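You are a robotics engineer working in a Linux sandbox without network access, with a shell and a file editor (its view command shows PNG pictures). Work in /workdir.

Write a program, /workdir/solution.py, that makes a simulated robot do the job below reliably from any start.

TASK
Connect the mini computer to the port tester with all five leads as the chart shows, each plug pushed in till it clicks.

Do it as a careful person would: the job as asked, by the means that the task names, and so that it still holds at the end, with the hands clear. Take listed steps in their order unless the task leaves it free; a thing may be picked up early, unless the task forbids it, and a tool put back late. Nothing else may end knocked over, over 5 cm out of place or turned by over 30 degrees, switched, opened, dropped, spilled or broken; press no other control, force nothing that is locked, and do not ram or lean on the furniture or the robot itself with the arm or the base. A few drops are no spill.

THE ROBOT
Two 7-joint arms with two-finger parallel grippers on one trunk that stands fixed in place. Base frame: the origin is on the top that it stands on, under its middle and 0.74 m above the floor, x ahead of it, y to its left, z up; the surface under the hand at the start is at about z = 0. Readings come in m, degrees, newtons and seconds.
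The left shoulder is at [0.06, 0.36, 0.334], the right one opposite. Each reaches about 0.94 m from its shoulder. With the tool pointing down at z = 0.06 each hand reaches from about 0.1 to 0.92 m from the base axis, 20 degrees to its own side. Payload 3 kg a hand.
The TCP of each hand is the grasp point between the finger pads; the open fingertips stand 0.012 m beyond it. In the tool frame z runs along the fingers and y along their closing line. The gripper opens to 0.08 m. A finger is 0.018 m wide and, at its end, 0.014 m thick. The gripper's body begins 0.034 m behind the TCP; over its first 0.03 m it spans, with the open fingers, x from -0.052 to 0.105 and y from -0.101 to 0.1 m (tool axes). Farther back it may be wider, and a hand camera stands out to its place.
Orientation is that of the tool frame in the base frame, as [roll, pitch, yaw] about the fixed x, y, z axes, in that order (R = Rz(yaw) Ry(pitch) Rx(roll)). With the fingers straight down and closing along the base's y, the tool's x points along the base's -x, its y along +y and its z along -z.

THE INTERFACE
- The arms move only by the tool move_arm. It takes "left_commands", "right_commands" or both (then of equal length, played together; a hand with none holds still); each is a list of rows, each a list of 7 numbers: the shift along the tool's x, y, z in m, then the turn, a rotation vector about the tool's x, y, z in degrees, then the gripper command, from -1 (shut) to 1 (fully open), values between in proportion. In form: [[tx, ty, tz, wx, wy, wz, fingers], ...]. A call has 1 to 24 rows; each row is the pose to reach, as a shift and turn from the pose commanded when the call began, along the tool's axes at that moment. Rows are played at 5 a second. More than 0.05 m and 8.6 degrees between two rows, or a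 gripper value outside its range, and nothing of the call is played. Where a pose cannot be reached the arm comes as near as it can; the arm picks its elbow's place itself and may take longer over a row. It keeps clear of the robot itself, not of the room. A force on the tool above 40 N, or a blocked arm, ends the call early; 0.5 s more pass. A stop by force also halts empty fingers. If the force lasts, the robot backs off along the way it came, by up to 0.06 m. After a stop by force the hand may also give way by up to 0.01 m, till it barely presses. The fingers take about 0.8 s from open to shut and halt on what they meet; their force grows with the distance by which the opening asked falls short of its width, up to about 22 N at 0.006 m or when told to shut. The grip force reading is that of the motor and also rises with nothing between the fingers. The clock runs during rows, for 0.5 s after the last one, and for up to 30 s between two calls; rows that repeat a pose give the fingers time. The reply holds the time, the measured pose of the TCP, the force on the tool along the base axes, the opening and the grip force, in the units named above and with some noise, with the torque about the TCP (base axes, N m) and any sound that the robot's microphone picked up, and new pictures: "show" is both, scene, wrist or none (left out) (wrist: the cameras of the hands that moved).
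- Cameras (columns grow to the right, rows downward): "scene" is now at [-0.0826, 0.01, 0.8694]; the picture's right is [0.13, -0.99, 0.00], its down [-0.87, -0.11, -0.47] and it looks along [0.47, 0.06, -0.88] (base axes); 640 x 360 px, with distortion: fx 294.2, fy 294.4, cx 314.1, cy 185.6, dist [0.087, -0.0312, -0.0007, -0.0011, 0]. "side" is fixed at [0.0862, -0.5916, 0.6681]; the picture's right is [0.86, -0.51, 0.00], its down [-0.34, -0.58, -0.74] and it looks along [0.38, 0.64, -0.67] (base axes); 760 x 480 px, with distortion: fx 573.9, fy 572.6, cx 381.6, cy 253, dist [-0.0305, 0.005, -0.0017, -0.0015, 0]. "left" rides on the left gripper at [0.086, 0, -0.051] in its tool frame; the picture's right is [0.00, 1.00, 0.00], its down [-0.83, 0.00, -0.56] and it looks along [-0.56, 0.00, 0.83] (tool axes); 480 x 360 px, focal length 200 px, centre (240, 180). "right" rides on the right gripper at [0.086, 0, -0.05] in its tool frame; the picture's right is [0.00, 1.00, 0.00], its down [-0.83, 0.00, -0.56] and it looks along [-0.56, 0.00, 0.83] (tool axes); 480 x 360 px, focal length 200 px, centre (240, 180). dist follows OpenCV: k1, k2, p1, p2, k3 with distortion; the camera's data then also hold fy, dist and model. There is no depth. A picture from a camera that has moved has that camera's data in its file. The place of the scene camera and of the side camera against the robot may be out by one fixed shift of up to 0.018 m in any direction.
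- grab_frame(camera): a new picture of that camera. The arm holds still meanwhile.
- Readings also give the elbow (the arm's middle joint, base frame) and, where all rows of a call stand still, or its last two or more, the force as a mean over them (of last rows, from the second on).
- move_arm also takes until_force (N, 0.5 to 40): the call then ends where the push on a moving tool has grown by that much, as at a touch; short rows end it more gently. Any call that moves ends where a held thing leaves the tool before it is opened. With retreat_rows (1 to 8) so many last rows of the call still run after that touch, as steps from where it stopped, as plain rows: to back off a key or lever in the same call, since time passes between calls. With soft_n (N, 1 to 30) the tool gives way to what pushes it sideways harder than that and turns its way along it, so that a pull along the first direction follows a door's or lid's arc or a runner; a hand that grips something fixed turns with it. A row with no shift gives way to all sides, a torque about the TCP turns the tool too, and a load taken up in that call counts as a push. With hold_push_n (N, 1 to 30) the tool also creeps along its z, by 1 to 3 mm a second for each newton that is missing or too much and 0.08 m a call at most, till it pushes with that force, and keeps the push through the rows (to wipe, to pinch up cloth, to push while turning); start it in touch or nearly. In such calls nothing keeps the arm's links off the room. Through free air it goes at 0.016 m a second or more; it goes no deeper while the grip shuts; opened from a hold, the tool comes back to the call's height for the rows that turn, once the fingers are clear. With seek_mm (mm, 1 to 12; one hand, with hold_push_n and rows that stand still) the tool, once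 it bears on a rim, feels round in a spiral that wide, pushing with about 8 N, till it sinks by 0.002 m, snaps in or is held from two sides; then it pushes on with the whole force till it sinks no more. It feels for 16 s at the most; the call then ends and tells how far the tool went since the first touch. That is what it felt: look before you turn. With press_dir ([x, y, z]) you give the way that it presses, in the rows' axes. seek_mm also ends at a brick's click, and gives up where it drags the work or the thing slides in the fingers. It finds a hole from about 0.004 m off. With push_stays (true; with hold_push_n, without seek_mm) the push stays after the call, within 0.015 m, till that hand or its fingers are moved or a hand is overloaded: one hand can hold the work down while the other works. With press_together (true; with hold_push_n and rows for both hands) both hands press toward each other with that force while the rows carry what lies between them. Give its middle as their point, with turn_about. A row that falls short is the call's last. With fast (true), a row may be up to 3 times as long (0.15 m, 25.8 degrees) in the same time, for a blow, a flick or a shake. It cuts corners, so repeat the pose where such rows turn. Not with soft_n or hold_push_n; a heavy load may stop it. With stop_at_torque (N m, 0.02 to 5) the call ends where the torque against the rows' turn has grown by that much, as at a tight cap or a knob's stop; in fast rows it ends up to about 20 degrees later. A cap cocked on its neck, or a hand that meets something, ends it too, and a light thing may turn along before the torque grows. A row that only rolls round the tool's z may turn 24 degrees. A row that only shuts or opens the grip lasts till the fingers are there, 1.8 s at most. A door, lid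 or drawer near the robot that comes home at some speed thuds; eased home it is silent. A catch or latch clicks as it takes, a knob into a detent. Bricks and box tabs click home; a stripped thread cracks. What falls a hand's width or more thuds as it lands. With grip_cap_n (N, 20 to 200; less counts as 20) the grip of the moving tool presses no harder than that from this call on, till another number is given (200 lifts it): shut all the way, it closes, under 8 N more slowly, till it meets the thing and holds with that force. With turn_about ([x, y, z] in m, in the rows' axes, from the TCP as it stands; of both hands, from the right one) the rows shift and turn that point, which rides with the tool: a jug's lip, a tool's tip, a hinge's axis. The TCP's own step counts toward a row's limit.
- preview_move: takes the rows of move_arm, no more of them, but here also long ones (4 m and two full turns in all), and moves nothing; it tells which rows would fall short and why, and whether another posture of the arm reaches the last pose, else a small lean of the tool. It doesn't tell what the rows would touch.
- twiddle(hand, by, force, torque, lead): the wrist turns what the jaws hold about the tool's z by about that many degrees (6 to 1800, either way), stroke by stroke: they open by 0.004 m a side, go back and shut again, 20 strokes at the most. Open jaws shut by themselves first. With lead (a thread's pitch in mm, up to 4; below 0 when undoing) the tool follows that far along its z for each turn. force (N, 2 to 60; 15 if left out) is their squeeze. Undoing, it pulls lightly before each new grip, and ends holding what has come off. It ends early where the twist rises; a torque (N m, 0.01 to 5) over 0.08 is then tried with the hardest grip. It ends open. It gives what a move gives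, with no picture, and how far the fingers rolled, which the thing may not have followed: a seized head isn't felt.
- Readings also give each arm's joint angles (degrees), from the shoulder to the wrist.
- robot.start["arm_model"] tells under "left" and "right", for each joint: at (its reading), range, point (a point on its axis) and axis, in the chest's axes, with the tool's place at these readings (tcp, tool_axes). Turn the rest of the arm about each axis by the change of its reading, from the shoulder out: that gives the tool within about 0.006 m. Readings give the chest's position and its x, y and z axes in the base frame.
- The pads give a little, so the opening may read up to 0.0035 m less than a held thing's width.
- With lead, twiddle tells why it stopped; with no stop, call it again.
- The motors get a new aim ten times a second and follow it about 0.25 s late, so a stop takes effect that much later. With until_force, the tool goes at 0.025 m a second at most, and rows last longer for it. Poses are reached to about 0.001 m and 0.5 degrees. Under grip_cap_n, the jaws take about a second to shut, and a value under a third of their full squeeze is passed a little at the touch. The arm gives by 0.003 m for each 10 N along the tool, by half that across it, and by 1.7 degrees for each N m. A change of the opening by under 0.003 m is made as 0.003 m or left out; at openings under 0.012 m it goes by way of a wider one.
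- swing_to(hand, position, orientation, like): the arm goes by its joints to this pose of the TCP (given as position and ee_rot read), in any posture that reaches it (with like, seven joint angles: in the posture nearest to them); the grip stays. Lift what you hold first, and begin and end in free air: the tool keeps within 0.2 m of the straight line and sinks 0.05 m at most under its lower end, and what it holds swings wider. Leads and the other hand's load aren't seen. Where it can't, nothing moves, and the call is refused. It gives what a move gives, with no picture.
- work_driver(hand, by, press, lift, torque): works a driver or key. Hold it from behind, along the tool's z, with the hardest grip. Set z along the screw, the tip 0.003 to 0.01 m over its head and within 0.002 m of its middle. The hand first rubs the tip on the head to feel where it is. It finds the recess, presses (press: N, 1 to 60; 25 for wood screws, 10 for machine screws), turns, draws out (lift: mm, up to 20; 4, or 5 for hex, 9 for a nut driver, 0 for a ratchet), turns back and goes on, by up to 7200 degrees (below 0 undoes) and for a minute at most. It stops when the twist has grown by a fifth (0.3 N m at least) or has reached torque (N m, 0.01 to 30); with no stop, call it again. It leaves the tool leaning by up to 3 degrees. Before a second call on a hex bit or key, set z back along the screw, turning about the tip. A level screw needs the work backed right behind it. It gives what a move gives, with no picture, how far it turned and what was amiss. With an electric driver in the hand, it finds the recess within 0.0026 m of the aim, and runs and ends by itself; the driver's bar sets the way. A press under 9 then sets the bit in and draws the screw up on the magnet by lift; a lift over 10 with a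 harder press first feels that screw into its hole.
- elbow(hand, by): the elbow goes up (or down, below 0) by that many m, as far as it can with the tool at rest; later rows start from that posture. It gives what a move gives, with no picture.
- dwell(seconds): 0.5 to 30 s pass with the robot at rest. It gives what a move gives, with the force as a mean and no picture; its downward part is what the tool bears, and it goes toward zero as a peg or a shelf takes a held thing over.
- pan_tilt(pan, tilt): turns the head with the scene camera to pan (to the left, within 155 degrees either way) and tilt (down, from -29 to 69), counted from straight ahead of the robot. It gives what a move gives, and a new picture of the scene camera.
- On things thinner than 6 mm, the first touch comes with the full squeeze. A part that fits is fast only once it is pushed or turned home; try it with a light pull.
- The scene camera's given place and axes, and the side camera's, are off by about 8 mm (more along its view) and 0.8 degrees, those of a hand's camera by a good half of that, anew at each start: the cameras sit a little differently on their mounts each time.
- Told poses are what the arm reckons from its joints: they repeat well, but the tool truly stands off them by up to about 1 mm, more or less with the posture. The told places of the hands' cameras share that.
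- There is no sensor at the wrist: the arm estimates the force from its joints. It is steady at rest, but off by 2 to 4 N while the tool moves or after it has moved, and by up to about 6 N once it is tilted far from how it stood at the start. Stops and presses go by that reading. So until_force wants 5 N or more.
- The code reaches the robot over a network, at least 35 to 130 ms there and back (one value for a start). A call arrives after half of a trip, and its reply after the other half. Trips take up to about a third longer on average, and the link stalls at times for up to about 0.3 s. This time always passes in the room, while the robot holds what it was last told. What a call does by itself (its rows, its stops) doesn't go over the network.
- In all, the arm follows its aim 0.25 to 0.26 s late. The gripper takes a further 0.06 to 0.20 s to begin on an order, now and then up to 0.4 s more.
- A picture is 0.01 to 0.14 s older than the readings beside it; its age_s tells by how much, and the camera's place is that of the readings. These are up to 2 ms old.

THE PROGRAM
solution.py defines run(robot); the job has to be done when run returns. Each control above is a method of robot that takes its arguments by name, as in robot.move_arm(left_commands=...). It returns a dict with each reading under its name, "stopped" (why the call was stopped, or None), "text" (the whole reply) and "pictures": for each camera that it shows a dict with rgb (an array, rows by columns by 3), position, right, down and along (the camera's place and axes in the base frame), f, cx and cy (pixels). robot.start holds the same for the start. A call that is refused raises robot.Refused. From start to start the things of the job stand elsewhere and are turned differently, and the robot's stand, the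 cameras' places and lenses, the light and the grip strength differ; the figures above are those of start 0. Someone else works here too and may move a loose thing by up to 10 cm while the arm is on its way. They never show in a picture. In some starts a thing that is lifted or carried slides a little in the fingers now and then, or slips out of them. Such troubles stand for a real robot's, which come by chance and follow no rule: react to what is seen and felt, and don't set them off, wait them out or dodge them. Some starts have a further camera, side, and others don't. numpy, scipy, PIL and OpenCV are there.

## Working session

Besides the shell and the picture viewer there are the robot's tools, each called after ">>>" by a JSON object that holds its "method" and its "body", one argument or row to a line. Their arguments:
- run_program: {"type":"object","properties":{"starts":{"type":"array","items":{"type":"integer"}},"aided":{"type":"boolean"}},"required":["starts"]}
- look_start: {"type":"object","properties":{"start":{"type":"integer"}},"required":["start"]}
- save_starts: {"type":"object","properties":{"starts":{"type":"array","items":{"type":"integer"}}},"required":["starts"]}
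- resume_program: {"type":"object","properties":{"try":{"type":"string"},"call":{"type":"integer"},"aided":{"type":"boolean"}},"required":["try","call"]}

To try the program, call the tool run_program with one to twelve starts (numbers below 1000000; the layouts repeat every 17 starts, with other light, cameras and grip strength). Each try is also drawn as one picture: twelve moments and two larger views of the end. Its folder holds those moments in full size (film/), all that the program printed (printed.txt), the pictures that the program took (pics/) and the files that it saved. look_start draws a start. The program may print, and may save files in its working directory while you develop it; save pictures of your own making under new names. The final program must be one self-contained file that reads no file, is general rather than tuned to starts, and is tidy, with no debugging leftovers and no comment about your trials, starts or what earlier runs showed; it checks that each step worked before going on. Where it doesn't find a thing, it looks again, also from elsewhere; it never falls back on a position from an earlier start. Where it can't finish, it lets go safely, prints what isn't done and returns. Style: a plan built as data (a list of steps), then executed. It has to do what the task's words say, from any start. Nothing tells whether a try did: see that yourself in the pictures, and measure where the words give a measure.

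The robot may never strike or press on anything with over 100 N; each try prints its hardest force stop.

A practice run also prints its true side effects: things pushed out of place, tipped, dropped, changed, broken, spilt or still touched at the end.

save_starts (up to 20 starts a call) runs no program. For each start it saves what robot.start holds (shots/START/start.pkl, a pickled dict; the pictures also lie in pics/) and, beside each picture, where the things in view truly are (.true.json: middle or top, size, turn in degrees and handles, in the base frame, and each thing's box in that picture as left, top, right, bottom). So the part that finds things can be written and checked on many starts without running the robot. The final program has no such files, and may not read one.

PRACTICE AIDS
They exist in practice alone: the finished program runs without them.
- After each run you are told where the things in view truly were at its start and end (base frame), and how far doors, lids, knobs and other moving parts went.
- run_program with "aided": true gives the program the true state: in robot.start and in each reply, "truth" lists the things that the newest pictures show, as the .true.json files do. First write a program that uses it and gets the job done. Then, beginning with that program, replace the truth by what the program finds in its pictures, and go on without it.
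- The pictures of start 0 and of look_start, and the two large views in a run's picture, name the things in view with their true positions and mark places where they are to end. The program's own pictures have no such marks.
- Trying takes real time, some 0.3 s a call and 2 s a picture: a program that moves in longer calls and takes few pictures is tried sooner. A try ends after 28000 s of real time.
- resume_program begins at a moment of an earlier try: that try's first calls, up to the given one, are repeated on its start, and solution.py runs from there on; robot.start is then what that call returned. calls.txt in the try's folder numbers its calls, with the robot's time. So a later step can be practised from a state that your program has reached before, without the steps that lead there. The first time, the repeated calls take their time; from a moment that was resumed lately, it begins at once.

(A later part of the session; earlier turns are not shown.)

```bash
cd /workdir; cat src/c_leads.py src/d_room.py
```

```text
# ---------------------------------------------------------------- finding the leads

FINGER_ROW = 228
MAT_NEAR, MAT_HALF_WIDTH = 0.09, 0.58
CELL, CABLE_THICKNESS = 0.001, 0.004
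ARM_FEET = [([-0.1, side * 0.36 - 0.09, 0.0], [0.135, side * 0.36 + 0.09, 0.14]) for side in (1, -1)]
DOUBTFUL_SCORE, SURE_SCORE = 0.4, 0.65


def disc(radius):
    return (np.hypot(*np.mgrid[-radius:radius + 1, -radius:radius + 1]) < radius + 0.5).astype(np.uint8)


def tints(view):
    """For each lead's colour, how much (0 to 1) each pixel has of it, judged against the mat around it."""
    rgb = view.rgb + 4
    smooth = np.log(cv2.GaussianBlur(rgb, (0, 0), 1.0))
    hue = smooth[..., ::2] - smooth[..., 1:2]
    greenish = hue[(hue.max(-1) < -0.03) & (hue.min(-1) > -0.4)]
    hue -= np.median(greenish, 0) if len(greenish) else 0.0
    bare = cv2.erode((np.linalg.norm(hue, axis=-1) < 0.08).astype(np.float32), np.ones((3, 3)))
    weighted = np.dstack([rgb * bare[..., None], bare])
    spread = cv2.GaussianBlur(weighted, (0, 0), 7) + 0.01 * cv2.blur(weighted, (101, 101)) + 1e-9
    r, g, b = np.moveaxis(cv2.GaussianBlur(rgb, (0, 0), 0.6) * spread[..., 3:] / spread[..., :3], -1, 0)
    share = {"red": (r - 1.25 * np.maximum(g, b) + 0.2) / 1.1, "blue": (b - 1.15 * np.maximum(r, g) + 0.1) / 0.65,
             "green": (g - np.maximum(r, b) - 0.03) / 0.36, "white": (np.minimum(np.minimum(r, g), b) - 1.15) / 0.7}
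    share = {colour: np.clip(value, 0, 1) for colour, value in share.items()}
    other = np.clip(3 * np.max(list(share.values()), 0), 0, 1)
    fringe = cv2.dilate(other, disc(2)) * np.clip((np.maximum(np.maximum(r, g), b) - 0.62) / 0.15, 0, 1)
    greyness = np.clip(hue @ np.float32([4.6, 2.9]), 0, 1)
    groove = cv2.morphologyEx(np.minimum(g, 1.1), cv2.MORPH_BLACKHAT, np.ones((7, 7)))
    darkness = (np.clip((1.3 - g) / 0.3, 0, 1) * np.clip(1.5 * greyness - 0.2, 0, 1)
                + np.clip((groove - 0.08) / 0.16, 0, 1) * np.clip((1 - g) / 0.17, 0, 1) * (0.4 + greyness))
    share["black"] = np.clip(darkness, 0, 1) * (1 - np.maximum(other, fringe))
    return {colour: value.astype(np.float32) for colour, value in share.items()}


@dataclass(eq=False)
class Plug:
    """A loose plug; its frame lies in the middle of its body, with x towards the nose."""
    colour: str
    pose: Pose
    score: float = 0.0

    @property
    def kind(self):
        return KINDS[self.colour]

    @property
    def place(self):
        return flat(self.pose.p)

    @property
    def way(self):
        return towards(self.pose.heading)

    @property
    def points(self):
        """Places that cover its body and nose."""
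        kind = self.kind
        body = level_grid(np.linspace(-0.5, 0.5, 9) * kind.body, np.linspace(-0.5, 0.5, 5) * kind.width)
        nose = level_grid(kind.body / 2 + np.linspace(0.3, 1, 3) * kind.nose, np.linspace(-0.3, 0.3, 3) * kind.width)
        return self.place + self.way * np.r_[flat(body).ravel(), flat(nose).ravel()]


def plug_pattern(kind):
    """Places around a plug and the weight with which its colour there speaks for the plug."""
    half, side, span = kind.body / 2, kind.width / 2, np.linspace
    parts = [(span(0.002 - half, half - 0.002, 9), [0.0015 - side, side - 0.0015], 0.85),
             (span(0.002 - half, half - 0.002, 9), [-side / 3, side / 3], 0.2),
             (span(-half, half, 7), [-side - 0.005, side + 0.005], -0.8),
             (span(half + kind.nose, half + kind.nose + 0.015, 5) + 0.004, span(-0.003, 0.003, 3), -0.6),
             (span(half + 0.004, half + kind.nose, 3), [-side, 0.0, side], -0.2),
             (span(-half - 0.022, -half - 0.004, 6), [-0.001, 0.001], 0.3),
             (span(-half - 0.014, -half - 0.006, 3), [-0.008, 0.008], -0.25)]
    places = [flat(level_grid(xs, ys)).ravel() for xs, ys, _ in parts]
    return np.concatenate(places), np.concatenate([np.full(len(p), part[2] / len(p)) for p, part in zip(places, parts)])


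def body_corners(kind):
    half = np.array([kind.body, kind.width, kind.height]) / 2
    return corners(-half, half)


def nose_corners(kind):
    return corners([kind.body / 2, -0.4 * kind.width, -0.4 * kind.height],
                   [kind.body / 2 + kind.nose, 0.4 * kind.width, 0.4 * kind.height])


def outline_contrast(view, tint, points):
    """How much more of a colour lies just inside than just outside the outline of these points."""
    hull = cv2.convexHull(view.project(points).astype(np.float32))[:, 0]
    edges = np.roll(hull, -1, 0) - hull
    lengths = np.linalg.norm(edges, axis=1) + 1e-6
    outward = np.stack([edges[:, 1], -edges[:, 0]], 1) / lengths[:, None]
    rim = hull[:, None] + edges[:, None] * np.linspace(0.08, 0.92, 9)[:, None]
    across = np.array([-2.6, -1.6, -0.6, 0.6, 1.6, 2.6])
    pixels = rim[:, :, None] + outward[:, None, None] * across[:, None]
    contrast = sample(tint, pixels.reshape(len(hull), -1, 2)).reshape(pixels.shape[:3]) @ -np.sign(across) / 3
    return contrast.mean(1) @ lengths / lengths.sum()


def fit_plug(view, tint, plug, leeway):
    """The pose near a plug's whose outline fits best; `leeway` is the likely error in each shift and turn.

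    The shaded sides of a white plug hardly look white, so its top alone may give the outline."""
    body, fits = body_corners(plug.kind), []
    for shape in [body] + [body[body[:, 2] > 0]] * (plug.colour == "white"):
        def merit(x):
            return outline_contrast(view, tint, plug.pose.nudged(x * leeway).apply(shape)) - 0.01 * x @ x

        x = np.zeros(6)
        for size in (0.8, 0.8, 0.4, 0.4, 0.2, 0.2, 0.1, 0.05):
            for axis in np.eye(6)[np.flatnonzero(leeway)]:
                x = max((x + k * size * axis for k in (0, -1, 1, -2, 2)), key=merit)
        fits.append((merit(x), plug.pose.nudged(x * leeway)))
    return max(fits, key=lambda fit: fit[0])[1]


class Scene:
    """The loose plugs and, for each lead, places on its cable, as seen in some views."""

    def __init__(self, views, boxes, plugged):
        middle = panel_of(boxes).p
        self.origin = np.array([MAT_NEAR, middle[1] - MAT_HALF_WIDTH])
        grid = level_grid(*map(np.arange, self.origin, middle[:2] + [BOX_DEPTH, MAT_HALF_WIDTH], [CELL] * 2), CABLE_THICKNESS)
        maps = {colour: np.zeros(grid.shape[:2], np.float32) for colour in KINDS}
        nearest = np.full(grid.shape[:2], np.inf)
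        source, tinted = np.zeros(grid.shape[:2], int), [tints(view) for view in views]
        for index, view in enumerate(views):
            pixels, offset = view.project(grid), grid - view.pose.p
            coarseness = np.linalg.norm(offset, axis=-1) ** 3 / offset[..., 2] ** 2
            better = (sample(self.open_mat(view, boxes, plugged), pixels) > 0.5) & (coarseness < nearest)
            better &= view.inside(pixels) & (coarseness < 1.5)
            nearest[better], source[better] = coarseness[better], index
            for colour, tint in tinted[index].items():
                maps[colour][better] = sample(tint, pixels)[better]
        self.plugs = [plug for colour in KINDS for plug in
                      self.find_plugs(maps, colour)[:2 - sum(done == colour for done, _ in plugged)]]
        for plug in self.plugs:
            index = source[tuple(np.clip(self.cells(plug.pose.p), 0, np.array(source.shape) - 1))]
            plug.pose = fit_plug(views[index], tinted[index][plug.colour], plug, [0.003, 0.002, 0, 0, 0, 0.06])
            self.erase(maps, plug, views[index])
        self.cables = {colour: self.cable(flat(grid), tint) for colour, tint in maps.items()}

    def cells(self, points):
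        return np.round((points[..., :2] - self.origin) / CELL).astype(np.int32)

    @staticmethod
    def open_mat(view, boxes, plugged):
        """The pixels that show neither the robot, nor the boxes, nor a plug in its socket."""
        mask = np.ones(view.rgb.shape[:2], np.float32)
        mask[FINGER_ROW:] = 0
        blocks = [(boxes[name], [-0.002, -0.103, 0], [0.3, 0.103, box["height"] + 0.002]) for name, box in BOXES.items()]
        blocks += [(box, [0.008, -0.13, 0], [0.3, 0.13, 0.01]) for box in boxes.values()]
        blocks += [(box, [0.13, -0.22, 0], [0.3, 0.22, 0.3]) for box in boxes.values()]
        blocks += [(Pose(np.zeros(3), np.eye(3)), low, high) for low, high in ARM_FEET]
        blocks += [(boxes[name], SOCKETS[name, CHART[colour]] - [0.034, 0.012, 0.008],
                    SOCKETS[name, CHART[colour]] + [0, 0.012, 0.008]) for colour, name in plugged]
        for frame, low, high in blocks:
            points = frame.apply(list(product(*np.linspace(low, high, 8).T)))
            points = points[view.pose.local(points)[:, 2] > 0.01]
            if len(points):
                cv2.fillConvexPoly(mask, cv2.convexHull(view.project(points).round().astype(np.int32)), 0)
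        return mask

    def find_plugs(self, maps, colour):
        """The places that look like a plug of this colour, the likeliest first; a black one's nose often shines."""
        kind, found = KINDS[colour], []
        pattern, weights = plug_pattern(kind)
        thick, soft = (cv2.GaussianBlur(maps[colour], (0, 0), blur) for blur in (4, 1))
        shine = cv2.GaussianBlur(maps["white"], (0, 0), 1.5) * (colour == "black")
        while thick.max() > 0.38 and len(found) < 30:
            row, col = np.unravel_index(thick.argmax(), thick.shape)
            cv2.circle(thick, (int(col), int(row)), 12, 0, -1)
            best = np.r_[self.origin + np.array([row, col]) * CELL, 0.0]
            for shift, angles in ((0.004, np.arange(0, 360, 15)), (0.0016, [-8, -4, 0, 4, 8]), (0.0005, [-2, -1, 0, 1, 2])):
                steps = np.arange(-2, 3) * shift
                tries = best + np.array(list(product(steps, steps, angles)))
                spots = flat(tries)[:, None] + towards(tries[:, 2:]) * np.r_[pattern, kind.body / 2 + kind.nose / 2]
                cells = (np.dstack([spots.imag, spots.real]) - self.origin[::-1]) / CELL
                scores = sample(soft, cells[:, :-1]) @ weights + 0.15 * sample(shine, cells[:, -1:])[:, 0]
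                best = tries[scores.argmax()]
            found.append(Plug(colour, Pose([*best[:2], kind.height / 2], turn("z", best[2])), scores.max()))
        plugs = []
        for plug in sorted(found, key=lambda plug: -plug.score):
            if plug.score > DOUBTFUL_SCORE and all(abs(plug.place - other.place) > 0.03 for other in plugs):
                plugs.append(plug)
        return plugs

    def erase(self, maps, plug, view):
        """Take a plug out of the maps; its shaded sides can look black, and its metal nose white too."""
        body, nose = body_corners(plug.kind), nose_corners(plug.kind)
        for colour, shape, rim in ((plug.colour, np.r_[body, nose], 4), ("black", np.r_[body, nose], 3), ("white", nose, 4)):
            hidden = self.cells(view.on_level(view.project(plug.pose.apply(shape)), CABLE_THICKNESS))
            outline = cv2.convexHull(np.ascontiguousarray(hidden[:, ::-1]))
            cv2.fillConvexPoly(maps[colour], outline, 0)
            cv2.polylines(maps[colour], [outline], True, 0, 2 * rim)

    @staticmethod
    def cable(places, tint):
        """The places that have a colour, without specks and thin shadows."""
        solid = cv2.morphologyEx((tint > 0.3).astype(np.uint8), cv2.MORPH_OPEN, np.ones((3, 3)))
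        _, patch, sizes, _ = cv2.connectedComponentsWithStats(solid)
        return places[::2, ::2][((tint > 0.5) & (solid > 0) & (sizes[patch, cv2.CC_STAT_AREA] > 40))[::2, ::2]]


# ---------------------------------------------------------------- where a hand can go

LEAN = 12.0
GRASP_SETBACK = 0.02
FINGER_WIDTH, FINGER_THICKNESS, FINGERTIP = 0.018, 0.014, 0.012
LEAST_GAP, MOST_GAP = 0.003, 0.008
TRAVEL_HEIGHT = 0.115

HAND_OUTLINE = np.concatenate([part.reshape(-1, 3) for part in (
    level_grid([-0.009, 0.009], [-0.014, 0.014], FINGERTIP),
    level_grid([-0.01, 0.01], [-0.02, 0.02], -0.012),
    level_grid([-0.02, 0.02], np.linspace(-0.101, 0.101, 15), -0.034),
    level_grid([-0.032, 0.032], np.linspace(-0.101, 0.101, 9), -0.06),
    level_grid([-0.052], [-0.03, 0.0, 0.03], -0.046),
    level_grid([0.05, 0.08, 0.105], [-0.022, 0.022], -0.036))])


def on_mat(places, axes):
    """The TCP positions that put the fingertips on the mat, with their middle at these places."""
    height = FINGERTIP * abs(axes[..., 2, 2]) + FINGER_WIDTH / 2 * abs(axes[..., 2, 0])
    return raised(places - FINGERTIP * flat(axes[..., 2]), height)


def grasp_pose(kind, places, ways):
    """The TCP positions and tool axes for gripping plugs that lie at these places and point these ways."""
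    axes = tool_down(np.degrees(np.angle(ways)), LEAN)
    tips = places + ways * (kind.body / 2 - GRASP_SETBACK + FINGERTIP * np.sin(np.radians(LEAN)))
    return on_mat(tips, axes), axes


class Room:
    """The fixed things that a hand has to keep clear of, as upright blocks."""

    def __init__(self, boxes, plugged):
        panel, base = panel_of(boxes), Pose(np.zeros(3), np.eye(3))
        self.blocks = [(panel, [0.0, -0.213], [0.4, 0.213], BOXES["computer"]["height"]),
                       (boxes["tester"], [0.0, -0.101], [0.4, 0.101], BOXES["tester"]["height"]),
                       (panel, [0.008, -0.235], [0.4, 0.235], 0.02),
                       (panel, [0.14, -0.33], [0.5, 0.33], 0.35),
                       (panel, [-1.0, MAT_HALF_WIDTH], [1.0, 1.0], 1.0)]
        self.blocks += [(base, np.add(low[:2], -0.005), np.add(high[:2], 0.015), 0.4) for low, high in ARM_FEET]
        for colour, name in plugged:
            y, half = SOCKETS[name, CHART[colour]][1], KINDS[colour].width / 2
            self.blocks.append((boxes[name], [-0.05, y - half], [0.1, y + half], SOCKET_HEIGHT + 0.007))

    def clearance(self, positions, axes):
        """For each tool pose, the level distance between the hand and the nearest block (below 0: inside)."""
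        points = positions[..., None, :] + HAND_OUTLINE @ np.swapaxes(axes, -1, -2)
        least = np.full(points.shape[:-1], 0.1)
        for frame, low, high, top in self.blocks:
            local = (flat(points) - flat(frame.p)) / towards(frame.heading)
            dx = np.maximum(low[0] - local.real, local.real - high[0])
            dy = np.maximum(low[1] - local.imag, local.imag - high[1])
            distance = np.where((dx > 0) & (dy > 0), np.hypot(dx, dy), np.maximum(dx, dy))
            least = np.where(points[..., 2] < top + 0.005, np.minimum(least, distance), least)
        return least.min(-1)
```

```bash
cd /workdir; cat src/e_arm.py src/f_plan.py
```

```text
# ---------------------------------------------------------------- the arms

class Arm:
    """One arm with its gripper and its hand camera."""

    def __init__(self, rig, hand):
        self.rig, self.hand, self.side = rig, hand, SIDE[hand]
        self.opening = 0.08
        self.mount = np.zeros(6)
        self.boxes = None
        self.parked = False
        self.shoulder = np.array(rig.robot.start["arm_model"][hand]["point"][0]) + rig.reply["chest position"]

    def reading(self, name):
        return self.rig.reply[f"{self.hand}_{name}"]

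    @property
    def pose(self):
        return Pose(self.reading("position"), Rotation.from_euler("xyz", self.reading("ee_rot"), degrees=True).as_matrix())

    @property
    def width(self):
        return self.reading("gripper_width")

    def joints(self, positions, axes):
        """For tool poses: the arm's bearing, its stretch to the wrist, and the last joint's angle."""
        flange = positions - 0.21 * axes[..., 2] - self.shoulder
        bearing = np.degrees(np.angle(flat(flange)))
        heading = np.degrees(np.angle(flat(axes[..., 1]))) - 90
        return bearing, np.hypot(abs(flat(flange)) - 0.088, flange[..., 2]), wrap(self.side * (heading - bearing) + 45) - 45

    def reach(self, positions, axes):
        """For each tool pose, about how far it lies within the arm's reach (below 0: outside)."""
        _, stretch, twist = self.joints(positions, axes)
        return np.minimum(np.minimum(stretch - 0.275, 0.69 - stretch), (150 - abs(twist + 45)) / 1000)

    def row(self, start, pose):
        step = start.inverse() @ pose
        fingers = np.clip(self.opening / 0.04 - 1, -1, 1)
        return [float(v) for v in (*step.p, *Rotation.from_matrix(step.R).as_rotvec(degrees=True), fingers)]

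    def play(self, rows, **options):
        self.parked = False
        return self.rig.call("move_arm", **{f"{self.hand}_commands": rows}, **options)

    def move(self, *goals, step=0.04, rest=2, **options):
        """Go through the goals in straight lines; returns why the arm stopped early, or None."""
        path, here = [], self.pose
        for goal in goals:
            leg = here.inverse() @ goal
            spin = Rotation.from_matrix(leg.R).as_rotvec()
            count = int(np.ceil(max(0.5, np.linalg.norm(leg.p) / step, np.degrees(np.linalg.norm(spin)) / 8)))
            path += [here.nudged(np.r_[leg.p, spin] * k / count) for k in range(1, count + 1)]
            here = goal
        path += [here] * rest
        for part in np.array_split(np.arange(len(path)), -(-len(path) // 24)):
            start = self.pose
            stopped = self.play([self.row(start, path[i]) for i in part], **options)["stopped"]
            if stopped:
                return stopped
            if self.off(path[part[-1]]) > 0.006:
                return "the pose is out of reach"
        return None

    def off(self, goal):
        """How far the tool is from a pose, a degree counting as a millimetre."""
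        pose = self.pose
        return max(np.linalg.norm(pose.p - goal.p), angle_between(pose.R, goal.R) / 1000)

    def go(self, *goals, **options):
        stopped = self.move(*goals, **options)
        if stopped:
            raise Setback(f"the {self.hand} arm stopped: {stopped}")

    def swing(self, pose):
        """Go to a pose in free air by the joints, to a posture with the elbow up and the wrist unflipped."""
        self.parked = False
        bearing, stretch, twist = self.joints(pose.p, pose.R)
        lift, bend = np.interp(stretch, [0.2, 0.42, 0.7], [-25, 10, 65]), np.interp(stretch, [0.2, 0.42, 0.7], [170, 135, 35])
        like = [float(v) for v in (-self.side * bearing, lift, 0, bend, 0, 45, twist)]
        angles = Rotation.from_matrix(pose.R).as_euler("xyz", degrees=True)
        reply = self.rig.call("swing_to", hand=self.hand, position=pose.p.tolist(), orientation=angles.tolist(), like=like)
        if reply["stopped"] or self.off(pose) > 0.01:
            raise Setback(f"the {self.hand} arm stopped: {reply['stopped']}")

    def rise(self, height=TRAVEL_HEIGHT):
        pose = self.pose
        if pose.p[2] < height - 0.005:
            self.move(Pose([*pose.p[:2], height], pose.R), rest=0)

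    def travel(self, goal, *further):
        """Go to a pose above the work, and on through further ones, with the other arm out of the way."""
        self.rig.arms[OTHER[self.hand]].park()
        self.rise()
        twists = [self.joints(pose.p, pose.R)[2] for pose in (self.pose, goal)]
        if self.parked or abs(twists[1] - twists[0]) > 120 or self.move(goal, *further):
            self.rise(0.2)
            self.swing(Pose([*goal.p[:2], max(goal.p[2], 0.2)], goal.R))
            self.go(goal, *further)

    def grip(self, opening):
        self.opening = opening
        self.play([self.row(self.pose, self.pose)] * 2)

    def look(self):
        return View.of(self.rig.call("grab_frame", camera=self.hand)["pictures"][self.hand]).remounted(self.mount)

    def park(self):
        if not self.parked:
            self.rise(0.22)
            self.swing(Pose([self.shoulder[0] + 0.3, self.shoulder[1] + 0.06 * self.side, 0.55], tool_down()))
            self.parked = True


class Rig:
    """The robot and its newest readings."""

    def __init__(self, robot):
        self.robot, self.reply = robot, dict(robot.start)
        self.arms = {hand: Arm(self, hand) for hand in HANDS}

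    def call(self, control, **arguments):
        try:
            reply = getattr(self.robot, control)(**arguments)
        except self.robot.Refused as refusal:
            raise Setback(f"{control} was refused: {refusal}")
        self.reply.update(reply)
        return reply


# ---------------------------------------------------------------- planning

Step = namedtuple("Step", "action details", defaults=[{}])
Option = namedtuple("Option", "cost steps")

SPARE_ROOM = 0.008
LEAD_REACH = 0.42
PINCH_OPENING = 0.016


def box_for(plug, scene, plugged):
    """The box that a plug belongs in: the one that its lead still lacks, or else the one on its side."""
    free = [name for name in BOXES if (plug.colour, name) not in plugged]
    if len(free) == 1:
        return free[0]
    mates = [other for other in scene.plugs if other.colour == plug.colour and other is not plug]
    leftwards = plug.place.imag - mates[0].place.imag if mates else plug.way.imag
    return "computer" if leftwards > 0 else "tester"


def next_plug(scene, panel, plugged, setbacks):
    """Plugs in front of the boxes go first, before plugged leads cover them; troublesome ones wait."""
    spot = {plug: panel.local(plug.pose.p) for plug in scene.plugs}
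    trouble = {plug: setbacks[plug.colour, box_for(plug, scene, plugged)] // 3 for plug in scene.plugs}
    plugs = sorted(scene.plugs, key=lambda plug: (trouble[plug], abs(spot[plug][1]) > 0.27, -spot[plug][0]))
    choice = plugs[0]
    for plug in plugs[1:]:
        (x, y, _), (other_x, other_y, _) = spot[choice], spot[plug]
        if trouble[plug] == trouble[choice] and -0.16 < other_x < x and x > -0.11 and abs(y - other_y) < 0.06:
            choice = plug
    return choice


def cable_course(cable, spots):
    """The middle, direction and length of the piece of a cable that lies around each of these spots."""
    around = abs(cable - spots[:, None]) < 0.012
    middles = around @ cable / around.sum(1)
    spread = ((cable - middles[:, None]) ** 2 * around).sum(1) / around.sum(1)
    return middles, np.exp(0.5j * np.angle(spread)), np.sqrt(12 * abs(spread))


class Planner:
    """Plans the next steps for one plug: connect it, or first make it fit to be gripped."""

    def __init__(self, scene, plug, box, arm, plugged, dice):
        self.scene, self.plug, self.box, self.arm, self.dice = scene, plug, box, arm, dice
        self.room = Room(arm.boxes, plugged)
        self.anchors = [flat(arm.boxes[name].apply(SOCKETS[name, CHART[colour]] - [0.04, 0, 0]))
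                        for colour, name in plugged if colour == plug.colour]
        parts = [(colour, False, cable) for colour, cable in scene.cables.items()]
        parts += [(other.colour, True, other.points) for other in scene.plugs if other is not plug]
        parts.append((plug.colour, True, plug.points))
        self.places = np.concatenate([places for _, _, places in parts])
        self.leads, self.on_plug = (np.concatenate([np.full(len(part[2]), part[i]) for part in parts]) for i in (0, 1))
        self.foreign = (self.leads != plug.colour) | (abs(self.places - plug.place) > 0.04)

    def uniform(self, low, high, count):
        return self.dice.uniform(low, high, count)

    def hindrance(self, places, ways, others, spare, former=None):
        """How far (m) things are in the way of a grasp if the plug lay at these places, pointing these ways.

        With `former`, the others' present places, none of them can get to the plug's other side."""
        kind = self.plug.kind
        local = (others - places[:, None]) / ways[:, None] - (kind.body / 2 - GRASP_SETBACK + 0.001)
        sides = np.sign(local.imag)
        if former is not None:
            beside = ((former - self.plug.place) / self.plug.way).imag
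            sides = np.where(abs(beside) > kind.width / 2, np.sign(beside), sides)
        depth = spare + np.minimum(kind.width / 2 + LEAST_GAP + FINGER_THICKNESS + 0.001 - sides * local.imag,
                                   FINGER_WIDTH / 2 + 0.002 - abs(local.real))
        crowding = sum((depth * (sides == side)).max(1, initial=0) for side in (1, -1))
        grasp = grasp_pose(kind, places, ways)
        return (crowding + np.maximum(0.005 + spare - self.room.clearance(*grasp), 0)
                + np.maximum(spare - self.arm.reach(*grasp), 0))

    def present_hindrance(self, spare=0.0):
        return self.hindrance(np.array([self.plug.place]), np.array([self.plug.way]), self.places[self.foreign], spare)[0]

    def plan(self, arms, wary):
        """The steps to take, or None if nothing seems to help; `wary` asks for more room round the plug."""
        if self.present_hindrance(SPARE_ROOM / 2 if wary else 0.0) == 0:
            return self.connection()
        for arm in arms:
            best = min(self.sweep(arm), self.tow(arm), key=lambda option: option.cost)
            if best.cost < self.present_hindrance(SPARE_ROOM):
                return best.steps
        return self.connection() if self.present_hindrance() == 0 else None

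    def connection(self):
        gaps = [gap for gap in np.linspace(LEAST_GAP, MOST_GAP, 6) if self.present_hindrance(gap - LEAST_GAP) == 0]
        return [Step("pick_up", dict(arm=self.arm, plug=self.plug, gap=max(gaps), rest=self.resting_place())),
                Step("bring_to_socket", dict(box=self.box)), Step("push_home", dict(box=self.box)), Step("let_go")]

    def resting_place(self):
        """A free place nearby where the plug can be laid down if it does not go in."""
        count = 600
        places = self.plug.place + self.uniform(0, 0.1, count) * towards(self.uniform(0, 360, count))
        ways = self.plug.way * towards(self.uniform(-30, 30, count))
        cost = self.hindrance(places, ways, self.places[self.leads != self.plug.colour][::2], 0.014)
        cost += 0.05 * abs(places - self.plug.place) + sum(np.maximum(abs(places - end) - LEAD_REACH, 0) for end in self.anchors)
        return Pose(*grasp_pose(self.plug.kind, places[cost.argmin()], ways[cost.argmin()]))

    def landing_room(self, spots, headings, opening, places):
        """How far the fingertips would be from these places when set down on each of the spots."""
        local = (places - spots[:, None]) / towards(headings)[:, None]
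        return np.maximum(abs(local.real) - FINGER_WIDTH / 2, abs(local.imag) - FINGER_THICKNESS - opening / 2).min(1, initial=1)

    def passable(self, arm, starts, shifts, axes):
        """Whether the hand can come down at each start and move along the mat by each shift."""
        fine = arm.reach(on_mat(starts, axes) + 0.1 * UP, axes) > 0
        for part in (0.0, 0.25, 0.6, 1.0):
            positions = on_mat(starts[fine] + part * shifts[fine], axes[fine])
            fine[fine] = (self.room.clearance(positions, axes[fine]) > 0.003) & (arm.reach(positions, axes[fine]) > 0)
        return fine

    def sweep(self, arm):
        """The best of many random strokes of the shut fingers over the mat."""
        plug, count = self.plug, 9000
        starts = plug.place + plug.way * (self.uniform(-0.12, 0.08, count) + 1j * self.uniform(-0.05, 0.05, count))
        style = self.dice.choice(3, count, p=[0.5, 0.25, 0.25])
        headings = np.choose(style, [plug.pose.heading + 90 * self.dice.integers(4, size=count), 0.0, 180.0])
        axes = tool_down(headings, np.choose(style, [0.0, 20.0, -30.0]))
        shifts = self.uniform(0.02, 0.13, count) * towards(180 + self.uniform(-1, 1, count) * np.where(style, 30, 180))
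        near = np.flatnonzero(abs(self.places - plug.place) < 0.18)[::2]
        places, leads = self.places[near], self.leads[near]
        landing = self.landing_room(starts, headings, 0.0, places)
        keep = landing > 0.002
        keep[keep] = self.passable(arm, starts[keep], shifts[keep], axes[keep])
        if not keep.any():
            return Option(np.inf, [])
        starts, shifts, axes, landing, style = starts[keep], shifts[keep], axes[keep], landing[keep], style[keep]

        ways = (shifts / abs(shifts))[:, None]
        local = (places - starts[:, None]) / ways
        depth = (abs(shifts)[:, None] + 0.01 - local.real).clip(0) * ((abs(local.imag) < 0.012) & (local.real > 0))
        probes = plug.place + plug.way * np.array([0.015, -0.015])
        after, glancing = np.tile(np.r_[places, probes], (len(starts), 1)), np.zeros(len(starts), bool)
        for colour in np.unique(leads):
            own = np.r_[leads == colour, [colour == plug.colour] * 2]
            lead, hits = places[leads == colour], depth[:, leads == colour]
            contact, push = hits.argmax(1), hits.max(1)
            glancing |= (push > 0) & (abs((cable_course(lead, lead)[1][contact] / ways[:, 0]).imag) < 0.65)
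            after[:, own] += ways * push[:, None] * np.clip(1.25 - abs(after[:, own] - lead[contact, None]) / 0.14, 0, 1)
        after, (front, rear) = after[:, :-2], after[:, -2:].T

        foreign, on_plug = self.foreign[near], self.on_plug[near]
        cost = self.hindrance((front + rear) / 2, (front - rear) / abs(front - rear), after[:, foreign], SPARE_ROOM, places[foreign])
        cost += 0.03 * abs(shifts) + 1.5 * np.maximum(0.006 - landing, 0) + 0.001 * (style == 2) + 0.02 * glancing
        cost += 0.01 * (depth[:, on_plug] > 0).any(1) + 0.06 * abs(after - places)[:, on_plug & foreign].max(1, initial=0)
        best = cost.argmin()
        return Option(cost[best], [Step("land", dict(arm=arm, pose=Pose(on_mat(starts[best], axes[best]), axes[best]), opening=0.0)),
                                   Step("drag", dict(arm=arm, shift=shifts[best])), Step("withdraw", dict(arm=arm))])

    def tow(self, arm):
        """The best of many random ways to pinch the plug's cable and pull the plug along by it."""
        plug, cable, count = self.plug, self.scene.cables[self.plug.colour], 1500
        usable = (abs(cable - plug.place) > 0.045) & (abs(cable - plug.place) < 0.24)
        for anchor in self.anchors:
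            usable &= abs(cable - anchor) > 0.1
        if not usable.any():
            return Option(np.inf, [])
        starts, course, length = cable_course(cable, self.dice.choice(cable[usable], count))
        headings = np.degrees(np.angle(course)) + 180 * self.dice.integers(2, size=count) + self.uniform(-20, 20, count)
        axes = tool_down(headings)
        back = (starts - plug.place) / abs(starts - plug.place)
        shifts = self.uniform(0.03, 0.18, count) * back * towards(self.uniform(-30, 30, count))
        landing = self.landing_room(starts, headings, PINCH_OPENING, self.places[(self.leads != plug.colour) | self.on_plug][::2])
        keep = (landing > 0.002) & (length > 0.017)
        for anchor in self.anchors:
            keep &= abs(starts + shifts - anchor) + abs(starts - plug.place) < LEAD_REACH + 0.04
        keep[keep] = self.passable(arm, starts[keep], shifts[keep], axes[keep])
        if not keep.any():
            return Option(np.inf, [])
        starts, shifts, axes, landing = starts[keep], shifts[keep], axes[keep], landing[keep]

        ways = (plug.place - starts - shifts) / abs(plug.place - starts - shifts)
        cost = self.hindrance(starts + shifts + ways * abs(starts - plug.place), ways,
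                              self.places[self.leads != plug.colour][::2], SPARE_ROOM)
        cost += 0.002 + 0.03 * abs(shifts) + 0.02 * abs(starts - plug.place) + 1.5 * np.maximum(0.006 - landing, 0)
        best = cost.argmin()
        pose = Pose(on_mat(starts[best], axes[best]), axes[best])
        return Option(cost[best], [Step("land", dict(arm=arm, pose=pose, opening=PINCH_OPENING)), Step("pinch", dict(arm=arm)),
                                   Step("drag", dict(arm=arm, shift=shifts[best])), Step("withdraw", dict(arm=arm))])
```

```bash
cd /workdir; cat src/g_job.py dev/x_main.py dev/watch.py
```

```text
# ---------------------------------------------------------------- doing the job

Held = namedtuple("Held", "arm plug grip rest")

MOST_ROUNDS = 70
SURVEY_STATIONS = [(-0.045, 0.2, 0.25), (-0.045, -0.2, 0.25), (-0.1, -0.27, 0.2), (-0.1, 0.0, 0.2), (-0.1, 0.27, 0.2),
                   (0.0, 0.3, 0.2), (0.0, -0.3, 0.2)]


class Job:
    """What has been done so far, and the steps that plans are made of."""

    def __init__(self, robot):
        self.rig = Rig(robot)
        self.arm = None
        self.held = None
        self.plugged = set()
        self.setbacks = Counter()
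        self.dice = np.random.default_rng(1)

    def execute(self, steps):
        for step in steps:
            getattr(self, step.action)(**step.details)

    def reach_for(self, arm, goal, *further):
        self.arm = arm
        arm.travel(goal, *further)

    # -------- looking

    def find_boxes(self, arm):
        """Find the boxes with this hand's camera and calibrate the camera on their sockets."""
        known = self.rig.arms[OTHER[arm.hand]].boxes
        middle = Room(known, ()).panel.p[1] if known else 0.04
        for x, y in ((0.3, middle), (0.26, middle + 0.08), (0.26, middle - 0.08), (0.33, middle)):
            self.reach_for(arm, Pose([x, y, 0.17], tool_down()))
            view = arm.look()
            boxes, score = search_boxes(view)
            sightings = [(view, find_holes(view, boxes, 0.006))]
            if score > 0.6 and len(sightings[0][1]) >= 4:
                break
        else:
            raise Setback("the boxes were not found")
        boxes, mount, _ = calibrate(sightings, boxes, arm.mount)
        panel = Room(boxes, ()).panel
        for x, y, z, heading, lean in ((-0.085, 0.03, 0.11, -35, 15), (-0.055, -0.112, 0.075, 0, 15), (-0.075, -0.17, 0.11, 35, 10)):
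            arm.move(panel @ Pose([x, y * arm.side, z], tool_down(heading * arm.side, lean)), rest=3)
            view = arm.look()
            sightings.append((view, find_holes(view.remounted(mount), boxes, 0.009)))
            boxes, mount, misfit = calibrate(sightings, boxes, mount)
        if misfit > 0.4 or sum(len(holes) for _, holes in sightings) < 15:
            raise Setback("the sockets were not seen well enough")
        arm.boxes, arm.mount = boxes, mount

    def survey(self):
        """Views from above that show every loose plug, or as many as can be seen."""
        arm, views = self.arm, []
        face, nearer_side = Room(arm.boxes, ()).panel.p[0], np.sign(arm.pose.p[1])
        for x, y, z in SURVEY_STATIONS:
            self.reach_for(arm, Pose([face + x, y * nearer_side, z], tool_down(0, -25)))
            views.append(arm.look())
            if len(views) >= 2:
                scene = Scene(views, arm.boxes, self.plugged)
                if len(scene.plugs) + len(self.plugged) == len(SOCKETS):
                    break
        return views, scene

    def look_closely(self, arm, plug, views):
        """The scene with a close view of a plug added, and that plug in it."""
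        position, axes = grasp_pose(plug.kind, plug.place, plug.way)
        hover = Pose([*position[:2], TRAVEL_HEIGHT], axes)
        if arm.reach(hover.p, hover.R) > 0 and Room(arm.boxes, ()).clearance(hover.p, hover.R) > 0.005:
            self.reach_for(arm, hover)
            views = views + [arm.look()]
        scene = Scene(views, arm.boxes, self.plugged)
        for seen in scene.plugs:
            if seen.colour == plug.colour and abs(seen.place - plug.place) < 0.025:
                return scene, seen
        raise Setback("the plug is no longer where it was seen")

    # -------- steps that move the leads about

    def land(self, arm, pose, opening, leeway=0.002):
        """Set the fingertips down just over the mat."""
        arm.rise()
        arm.opening = opening
        self.reach_for(arm, Pose([*pose.p[:2], TRAVEL_HEIGHT], pose.R), pose.shifted(0.04 * UP))
        arm.move(pose.shifted(0.016 * UP), step=0.005, rest=0, until_force=8)
        if arm.off(pose.shifted(0.016 * UP)) < 0.003 and arm.move(pose, step=0.002, until_force=6):
            arm.move(arm.pose.shifted(0.0007 * UP))
        if arm.off(pose) > leeway + 0.001:
            raise Setback(f"the fingers came down on something {arm.pose.p[2] - pose.p[2]:.4f} m high")

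    def pinch(self, arm):
        arm.grip(0.0)
        if arm.width < 0.001:
            raise Setback("the fingers missed the cable")
        arm.go(arm.pose.shifted(0.01 * UP), rest=0)

    def drag(self, arm, shift):
        stopped = arm.move(arm.pose.shifted(raised(shift, 0.0)), step=0.005, rest=0, until_force=9)
        if stopped:
            raise Setback(f"the lead resists: {stopped}")

    def withdraw(self, arm):
        """Open the fingers a little if they hold something, and lift the hand."""
        if arm.opening == 0 and arm.width > 0.001:
            arm.grip(max(arm.width + 0.007, 0.013))
        arm.rise()

    # -------- steps that connect a plug

    def pick_up(self, arm, plug, gap, rest):
        kind = plug.kind
        self.land(arm, Pose(*grasp_pose(kind, plug.place, plug.way)), kind.width + 2 * gap)
        arm.grip(0.0)
        if not -0.002 < arm.width - kind.width < 0.001:
            raise Setback(f"the fingers hold something {arm.width:.4f} m wide")
        tool = arm.pose
        along = ((flat(tool.p) - plug.place) / plug.way).real
        self.held = Held(arm, plug, Pose([along, 0.0, tool.p[2] - kind.height / 2], tool_down(0, LEAN)), rest)

    def check_held(self):
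        if self.held.arm.width < self.held.plug.kind.width - 0.003:
            self.held = None
            raise Setback("the plug slipped out of the fingers")

    def before_socket(self, box, distance, height=0.0):
        """The tool pose that holds the plug's tip this far in front of its socket."""
        arm, plug, grip, _ = self.held
        place = SOCKETS[box, CHART[plug.colour]] + [-plug.kind.body / 2 - plug.kind.nose - distance, 0.0, height]
        return arm.boxes[box] @ Pose(place, np.eye(3)) @ grip

    def bring_to_socket(self, box):
        arm = self.held.arm
        above = self.before_socket(box, 0.03, 0.032)
        lifted = Pose([*arm.pose.p[:2], above.p[2]], arm.pose.R)
        clear = Pose([min(lifted.p[0], above.p[0]), *lifted.p[1:]], lifted.R)
        arm.go(lifted, clear, above, step=0.02)
        self.check_held()
        view = arm.look()
        arm.go(self.before_socket(box, 0.01, 0.024), self.before_socket(box, 0.01), step=0.005, rest=0, until_force=8)

    def push_home(self, box):
        arm, plug = self.held.arm, self.held.plug
        home = self.before_socket(box, -plug.kind.nose)
        for search in (4, 7):
            sounds = ""
            if not arm.move(self.before_socket(box, -0.004), step=0.0015, rest=0, until_force=6):
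                pass
            sounds += self.rig.reply.get("heard", "") or ""
            self.check_held()
            pose = arm.pose
            print("   touch", (arm.boxes[box].local(pose.p) - arm.boxes[box].local(self.before_socket(box, 0.0).p)).round(4), sounds)
            reply = arm.play([arm.row(pose, pose)] * 5, hold_push_n=27, seek_mm=search, press_dir=(pose.R.T @ arm.boxes[box].R[:, 0]).tolist())
            sounds += reply.get("heard", "") or ""
            print("   seek ", (arm.boxes[box].local(arm.pose.p) - arm.boxes[box].local(home.p)).round(4), sounds, reply["stopped"], arm.width)
            if "snap" in sounds or "click" in sounds:
                self.plugged.add((plug.colour, box))
                return
            arm.move(arm.pose.shifted(-0.016 * arm.boxes[box].R[:, 0]), step=0.003, rest=0, until_force=12)
            arm.move(self.before_socket(box, 0.008), step=0.005)
        raise Setback("the plug did not click in")

    def let_go(self):
        arm, self.held = self.held.arm, None
        self.withdraw(arm)

    def put_down(self):
        """Lay the plug that is in the hand on its resting place."""
        arm, _, _, rest = self.held
        arm.rise(0.07)
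        here, above = arm.pose, Pose([*rest.p[:2], 0.07], rest.R)
        back = min(here.p[0] - 0.02, above.p[0])
        arm.move(Pose([here.p[0] - 0.02, *here.p[1:]], here.R), Pose([back, *above.p[1:]], above.R), above,
                 rest.shifted(0.025 * UP), step=0.02, rest=0)
        arm.move(rest, step=0.003, until_force=6)
        self.let_go()

    # -------- the whole job

    def next_steps(self):
        views, scene = self.survey()
        if not scene.plugs:
            raise Setback("no loose plug is in sight")
        plug = next_plug(scene, Room(self.arm.boxes, ()).panel, self.plugged, self.setbacks)
        box = box_for(plug, scene, self.plugged)
        self.aim = plug.colour, box
        arm = self.rig.arms[BOXES[box]["hand"]]
        scene, plug = self.look_closely(arm, plug, views)
        planner = Planner(scene, plug, box, arm, self.plugged, self.dice)
        steps = planner.plan((arm, self.rig.arms[OTHER[arm.hand]]), self.setbacks[self.aim] % 2)
        if not steps:
            raise Setback("there is no way to get at the plug")
        return steps

    def connect_all(self):
        for _ in range(MOST_ROUNDS):
            if len(self.plugged) == len(SOCKETS):
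                return
            self.aim = None
            try:
                steps = self.next_steps()
                print(self.aim, [step.action for step in steps])
                self.setbacks[self.aim] += 0
                self.execute(steps)
            except Setback as setback:
                print(self.aim, setback)
                self.setbacks[self.aim] += 1
                self.put_down() if self.held else self.withdraw(self.arm)

    def finish(self):
        for arm in self.rig.arms.values():
            self.withdraw(arm)
            arm.park()


def run(robot):
    job = Job(robot)
    plan = [Step("find_boxes", dict(arm=arm)) for arm in job.rig.arms.values()] + [Step("connect_all")]
    try:
        job.execute(plan)
    except Setback as setback:
        print("Stopped:", setback)
    job.finish()
    missing = [f"{colour} lead to {name}" for colour in CHART for name in BOXES if (colour, name) not in job.plugged]
    print("Not connected: " + ", ".join(missing) if missing else "All five leads are connected.")

_run = run
_next_steps, _plan = Job.next_steps, Planner.plan
_dump = []
def _plan2(self, arms, wary):
    steps = _plan(self, arms, wary)
    d = dict(n=_W._n, plug=(self.plug.colour, self.plug.pose.p, self.plug.pose.heading, self.plug.score), box=self.box, h=self.present_hindrance(),
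             cables=self.scene.cables, plugs=[(p.colour, p.pose.p, p.pose.heading, p.score) for p in self.scene.plugs], panel=self.room.panel.p,
             steps=[(s.action, {k: (v.p, v.R) if isinstance(v, Pose) else v.hand if isinstance(v, Arm) else v for k, v in s.details.items() if k != 'plug'}) for s in steps or []])
    _dump.append(d)
    print('#%d call %d  %s %s h%d s%.2f hindrance %.3f' % (len(_dump) - 1, _W._n, self.plug.colour, (self.plug.pose.p[:2] * 1000).round(), self.plug.pose.heading, self.plug.score, d['h']))
    return steps
Planner.plan = _plan2
_init = Job.__init__
def _init2(self, robot):
    global _J
    _J = self; _init(self, robot)
Job.__init__ = _init2
def run(robot):
    global _W
    _W = Watch(robot, CALLS, SECS)
    try: _run(_W)
    except Budget: print('BUDGET')
    finally:
        _W.done()
        _pickle.dump(dict(rounds=_dump, cal={h: (a.mount, {n: (b.p, b.R) for n, b in (a.boxes or {}).items()}) for h, a in _J.rig.arms.items()}), open('info.pkl', 'wb'))
CALLS, SECS = 700, 1500

# ---- development watchdog
import time as _time, pickle as _pickle
class Budget(BaseException): pass
class Watch:
    def __init__(s, robot, calls, secs):
        s._r, s._calls, s._secs, s._t0, s._n = robot, calls, secs, _time.time(), 0
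        s.start, s.Refused = robot.start, robot.Refused
        s.log = []; s.spent = {}
    def __getattr__(s, name):
        f = getattr(s._r, name)
        def g(**kw):
            s._n += 1
            if s._n > s._calls or _time.time() - s._t0 > s._secs: raise Budget()
            t = _time.time()
            try: r = f(**kw)
            finally:
                e = s.spent.setdefault(name, [0, 0.0]); e[0] += 1; e[1] += _time.time() - t
            s.log.append((s._n, name, kw, {k: ({c: {a: b for a, b in p.items() if a != 'rgb'} for c, p in v.items()} if k == 'pictures' else v) for k, v in r.items() if k != 'text' or name == 'preview_move'}))
            return r
        return g
    def done(s):
        _pickle.dump(s.log, open('log.pkl', 'wb'))
        print('real %.0f s' % (_time.time() - s._t0), {k: (v[0], round(v[1])) for k, v in s.spent.items()})
```

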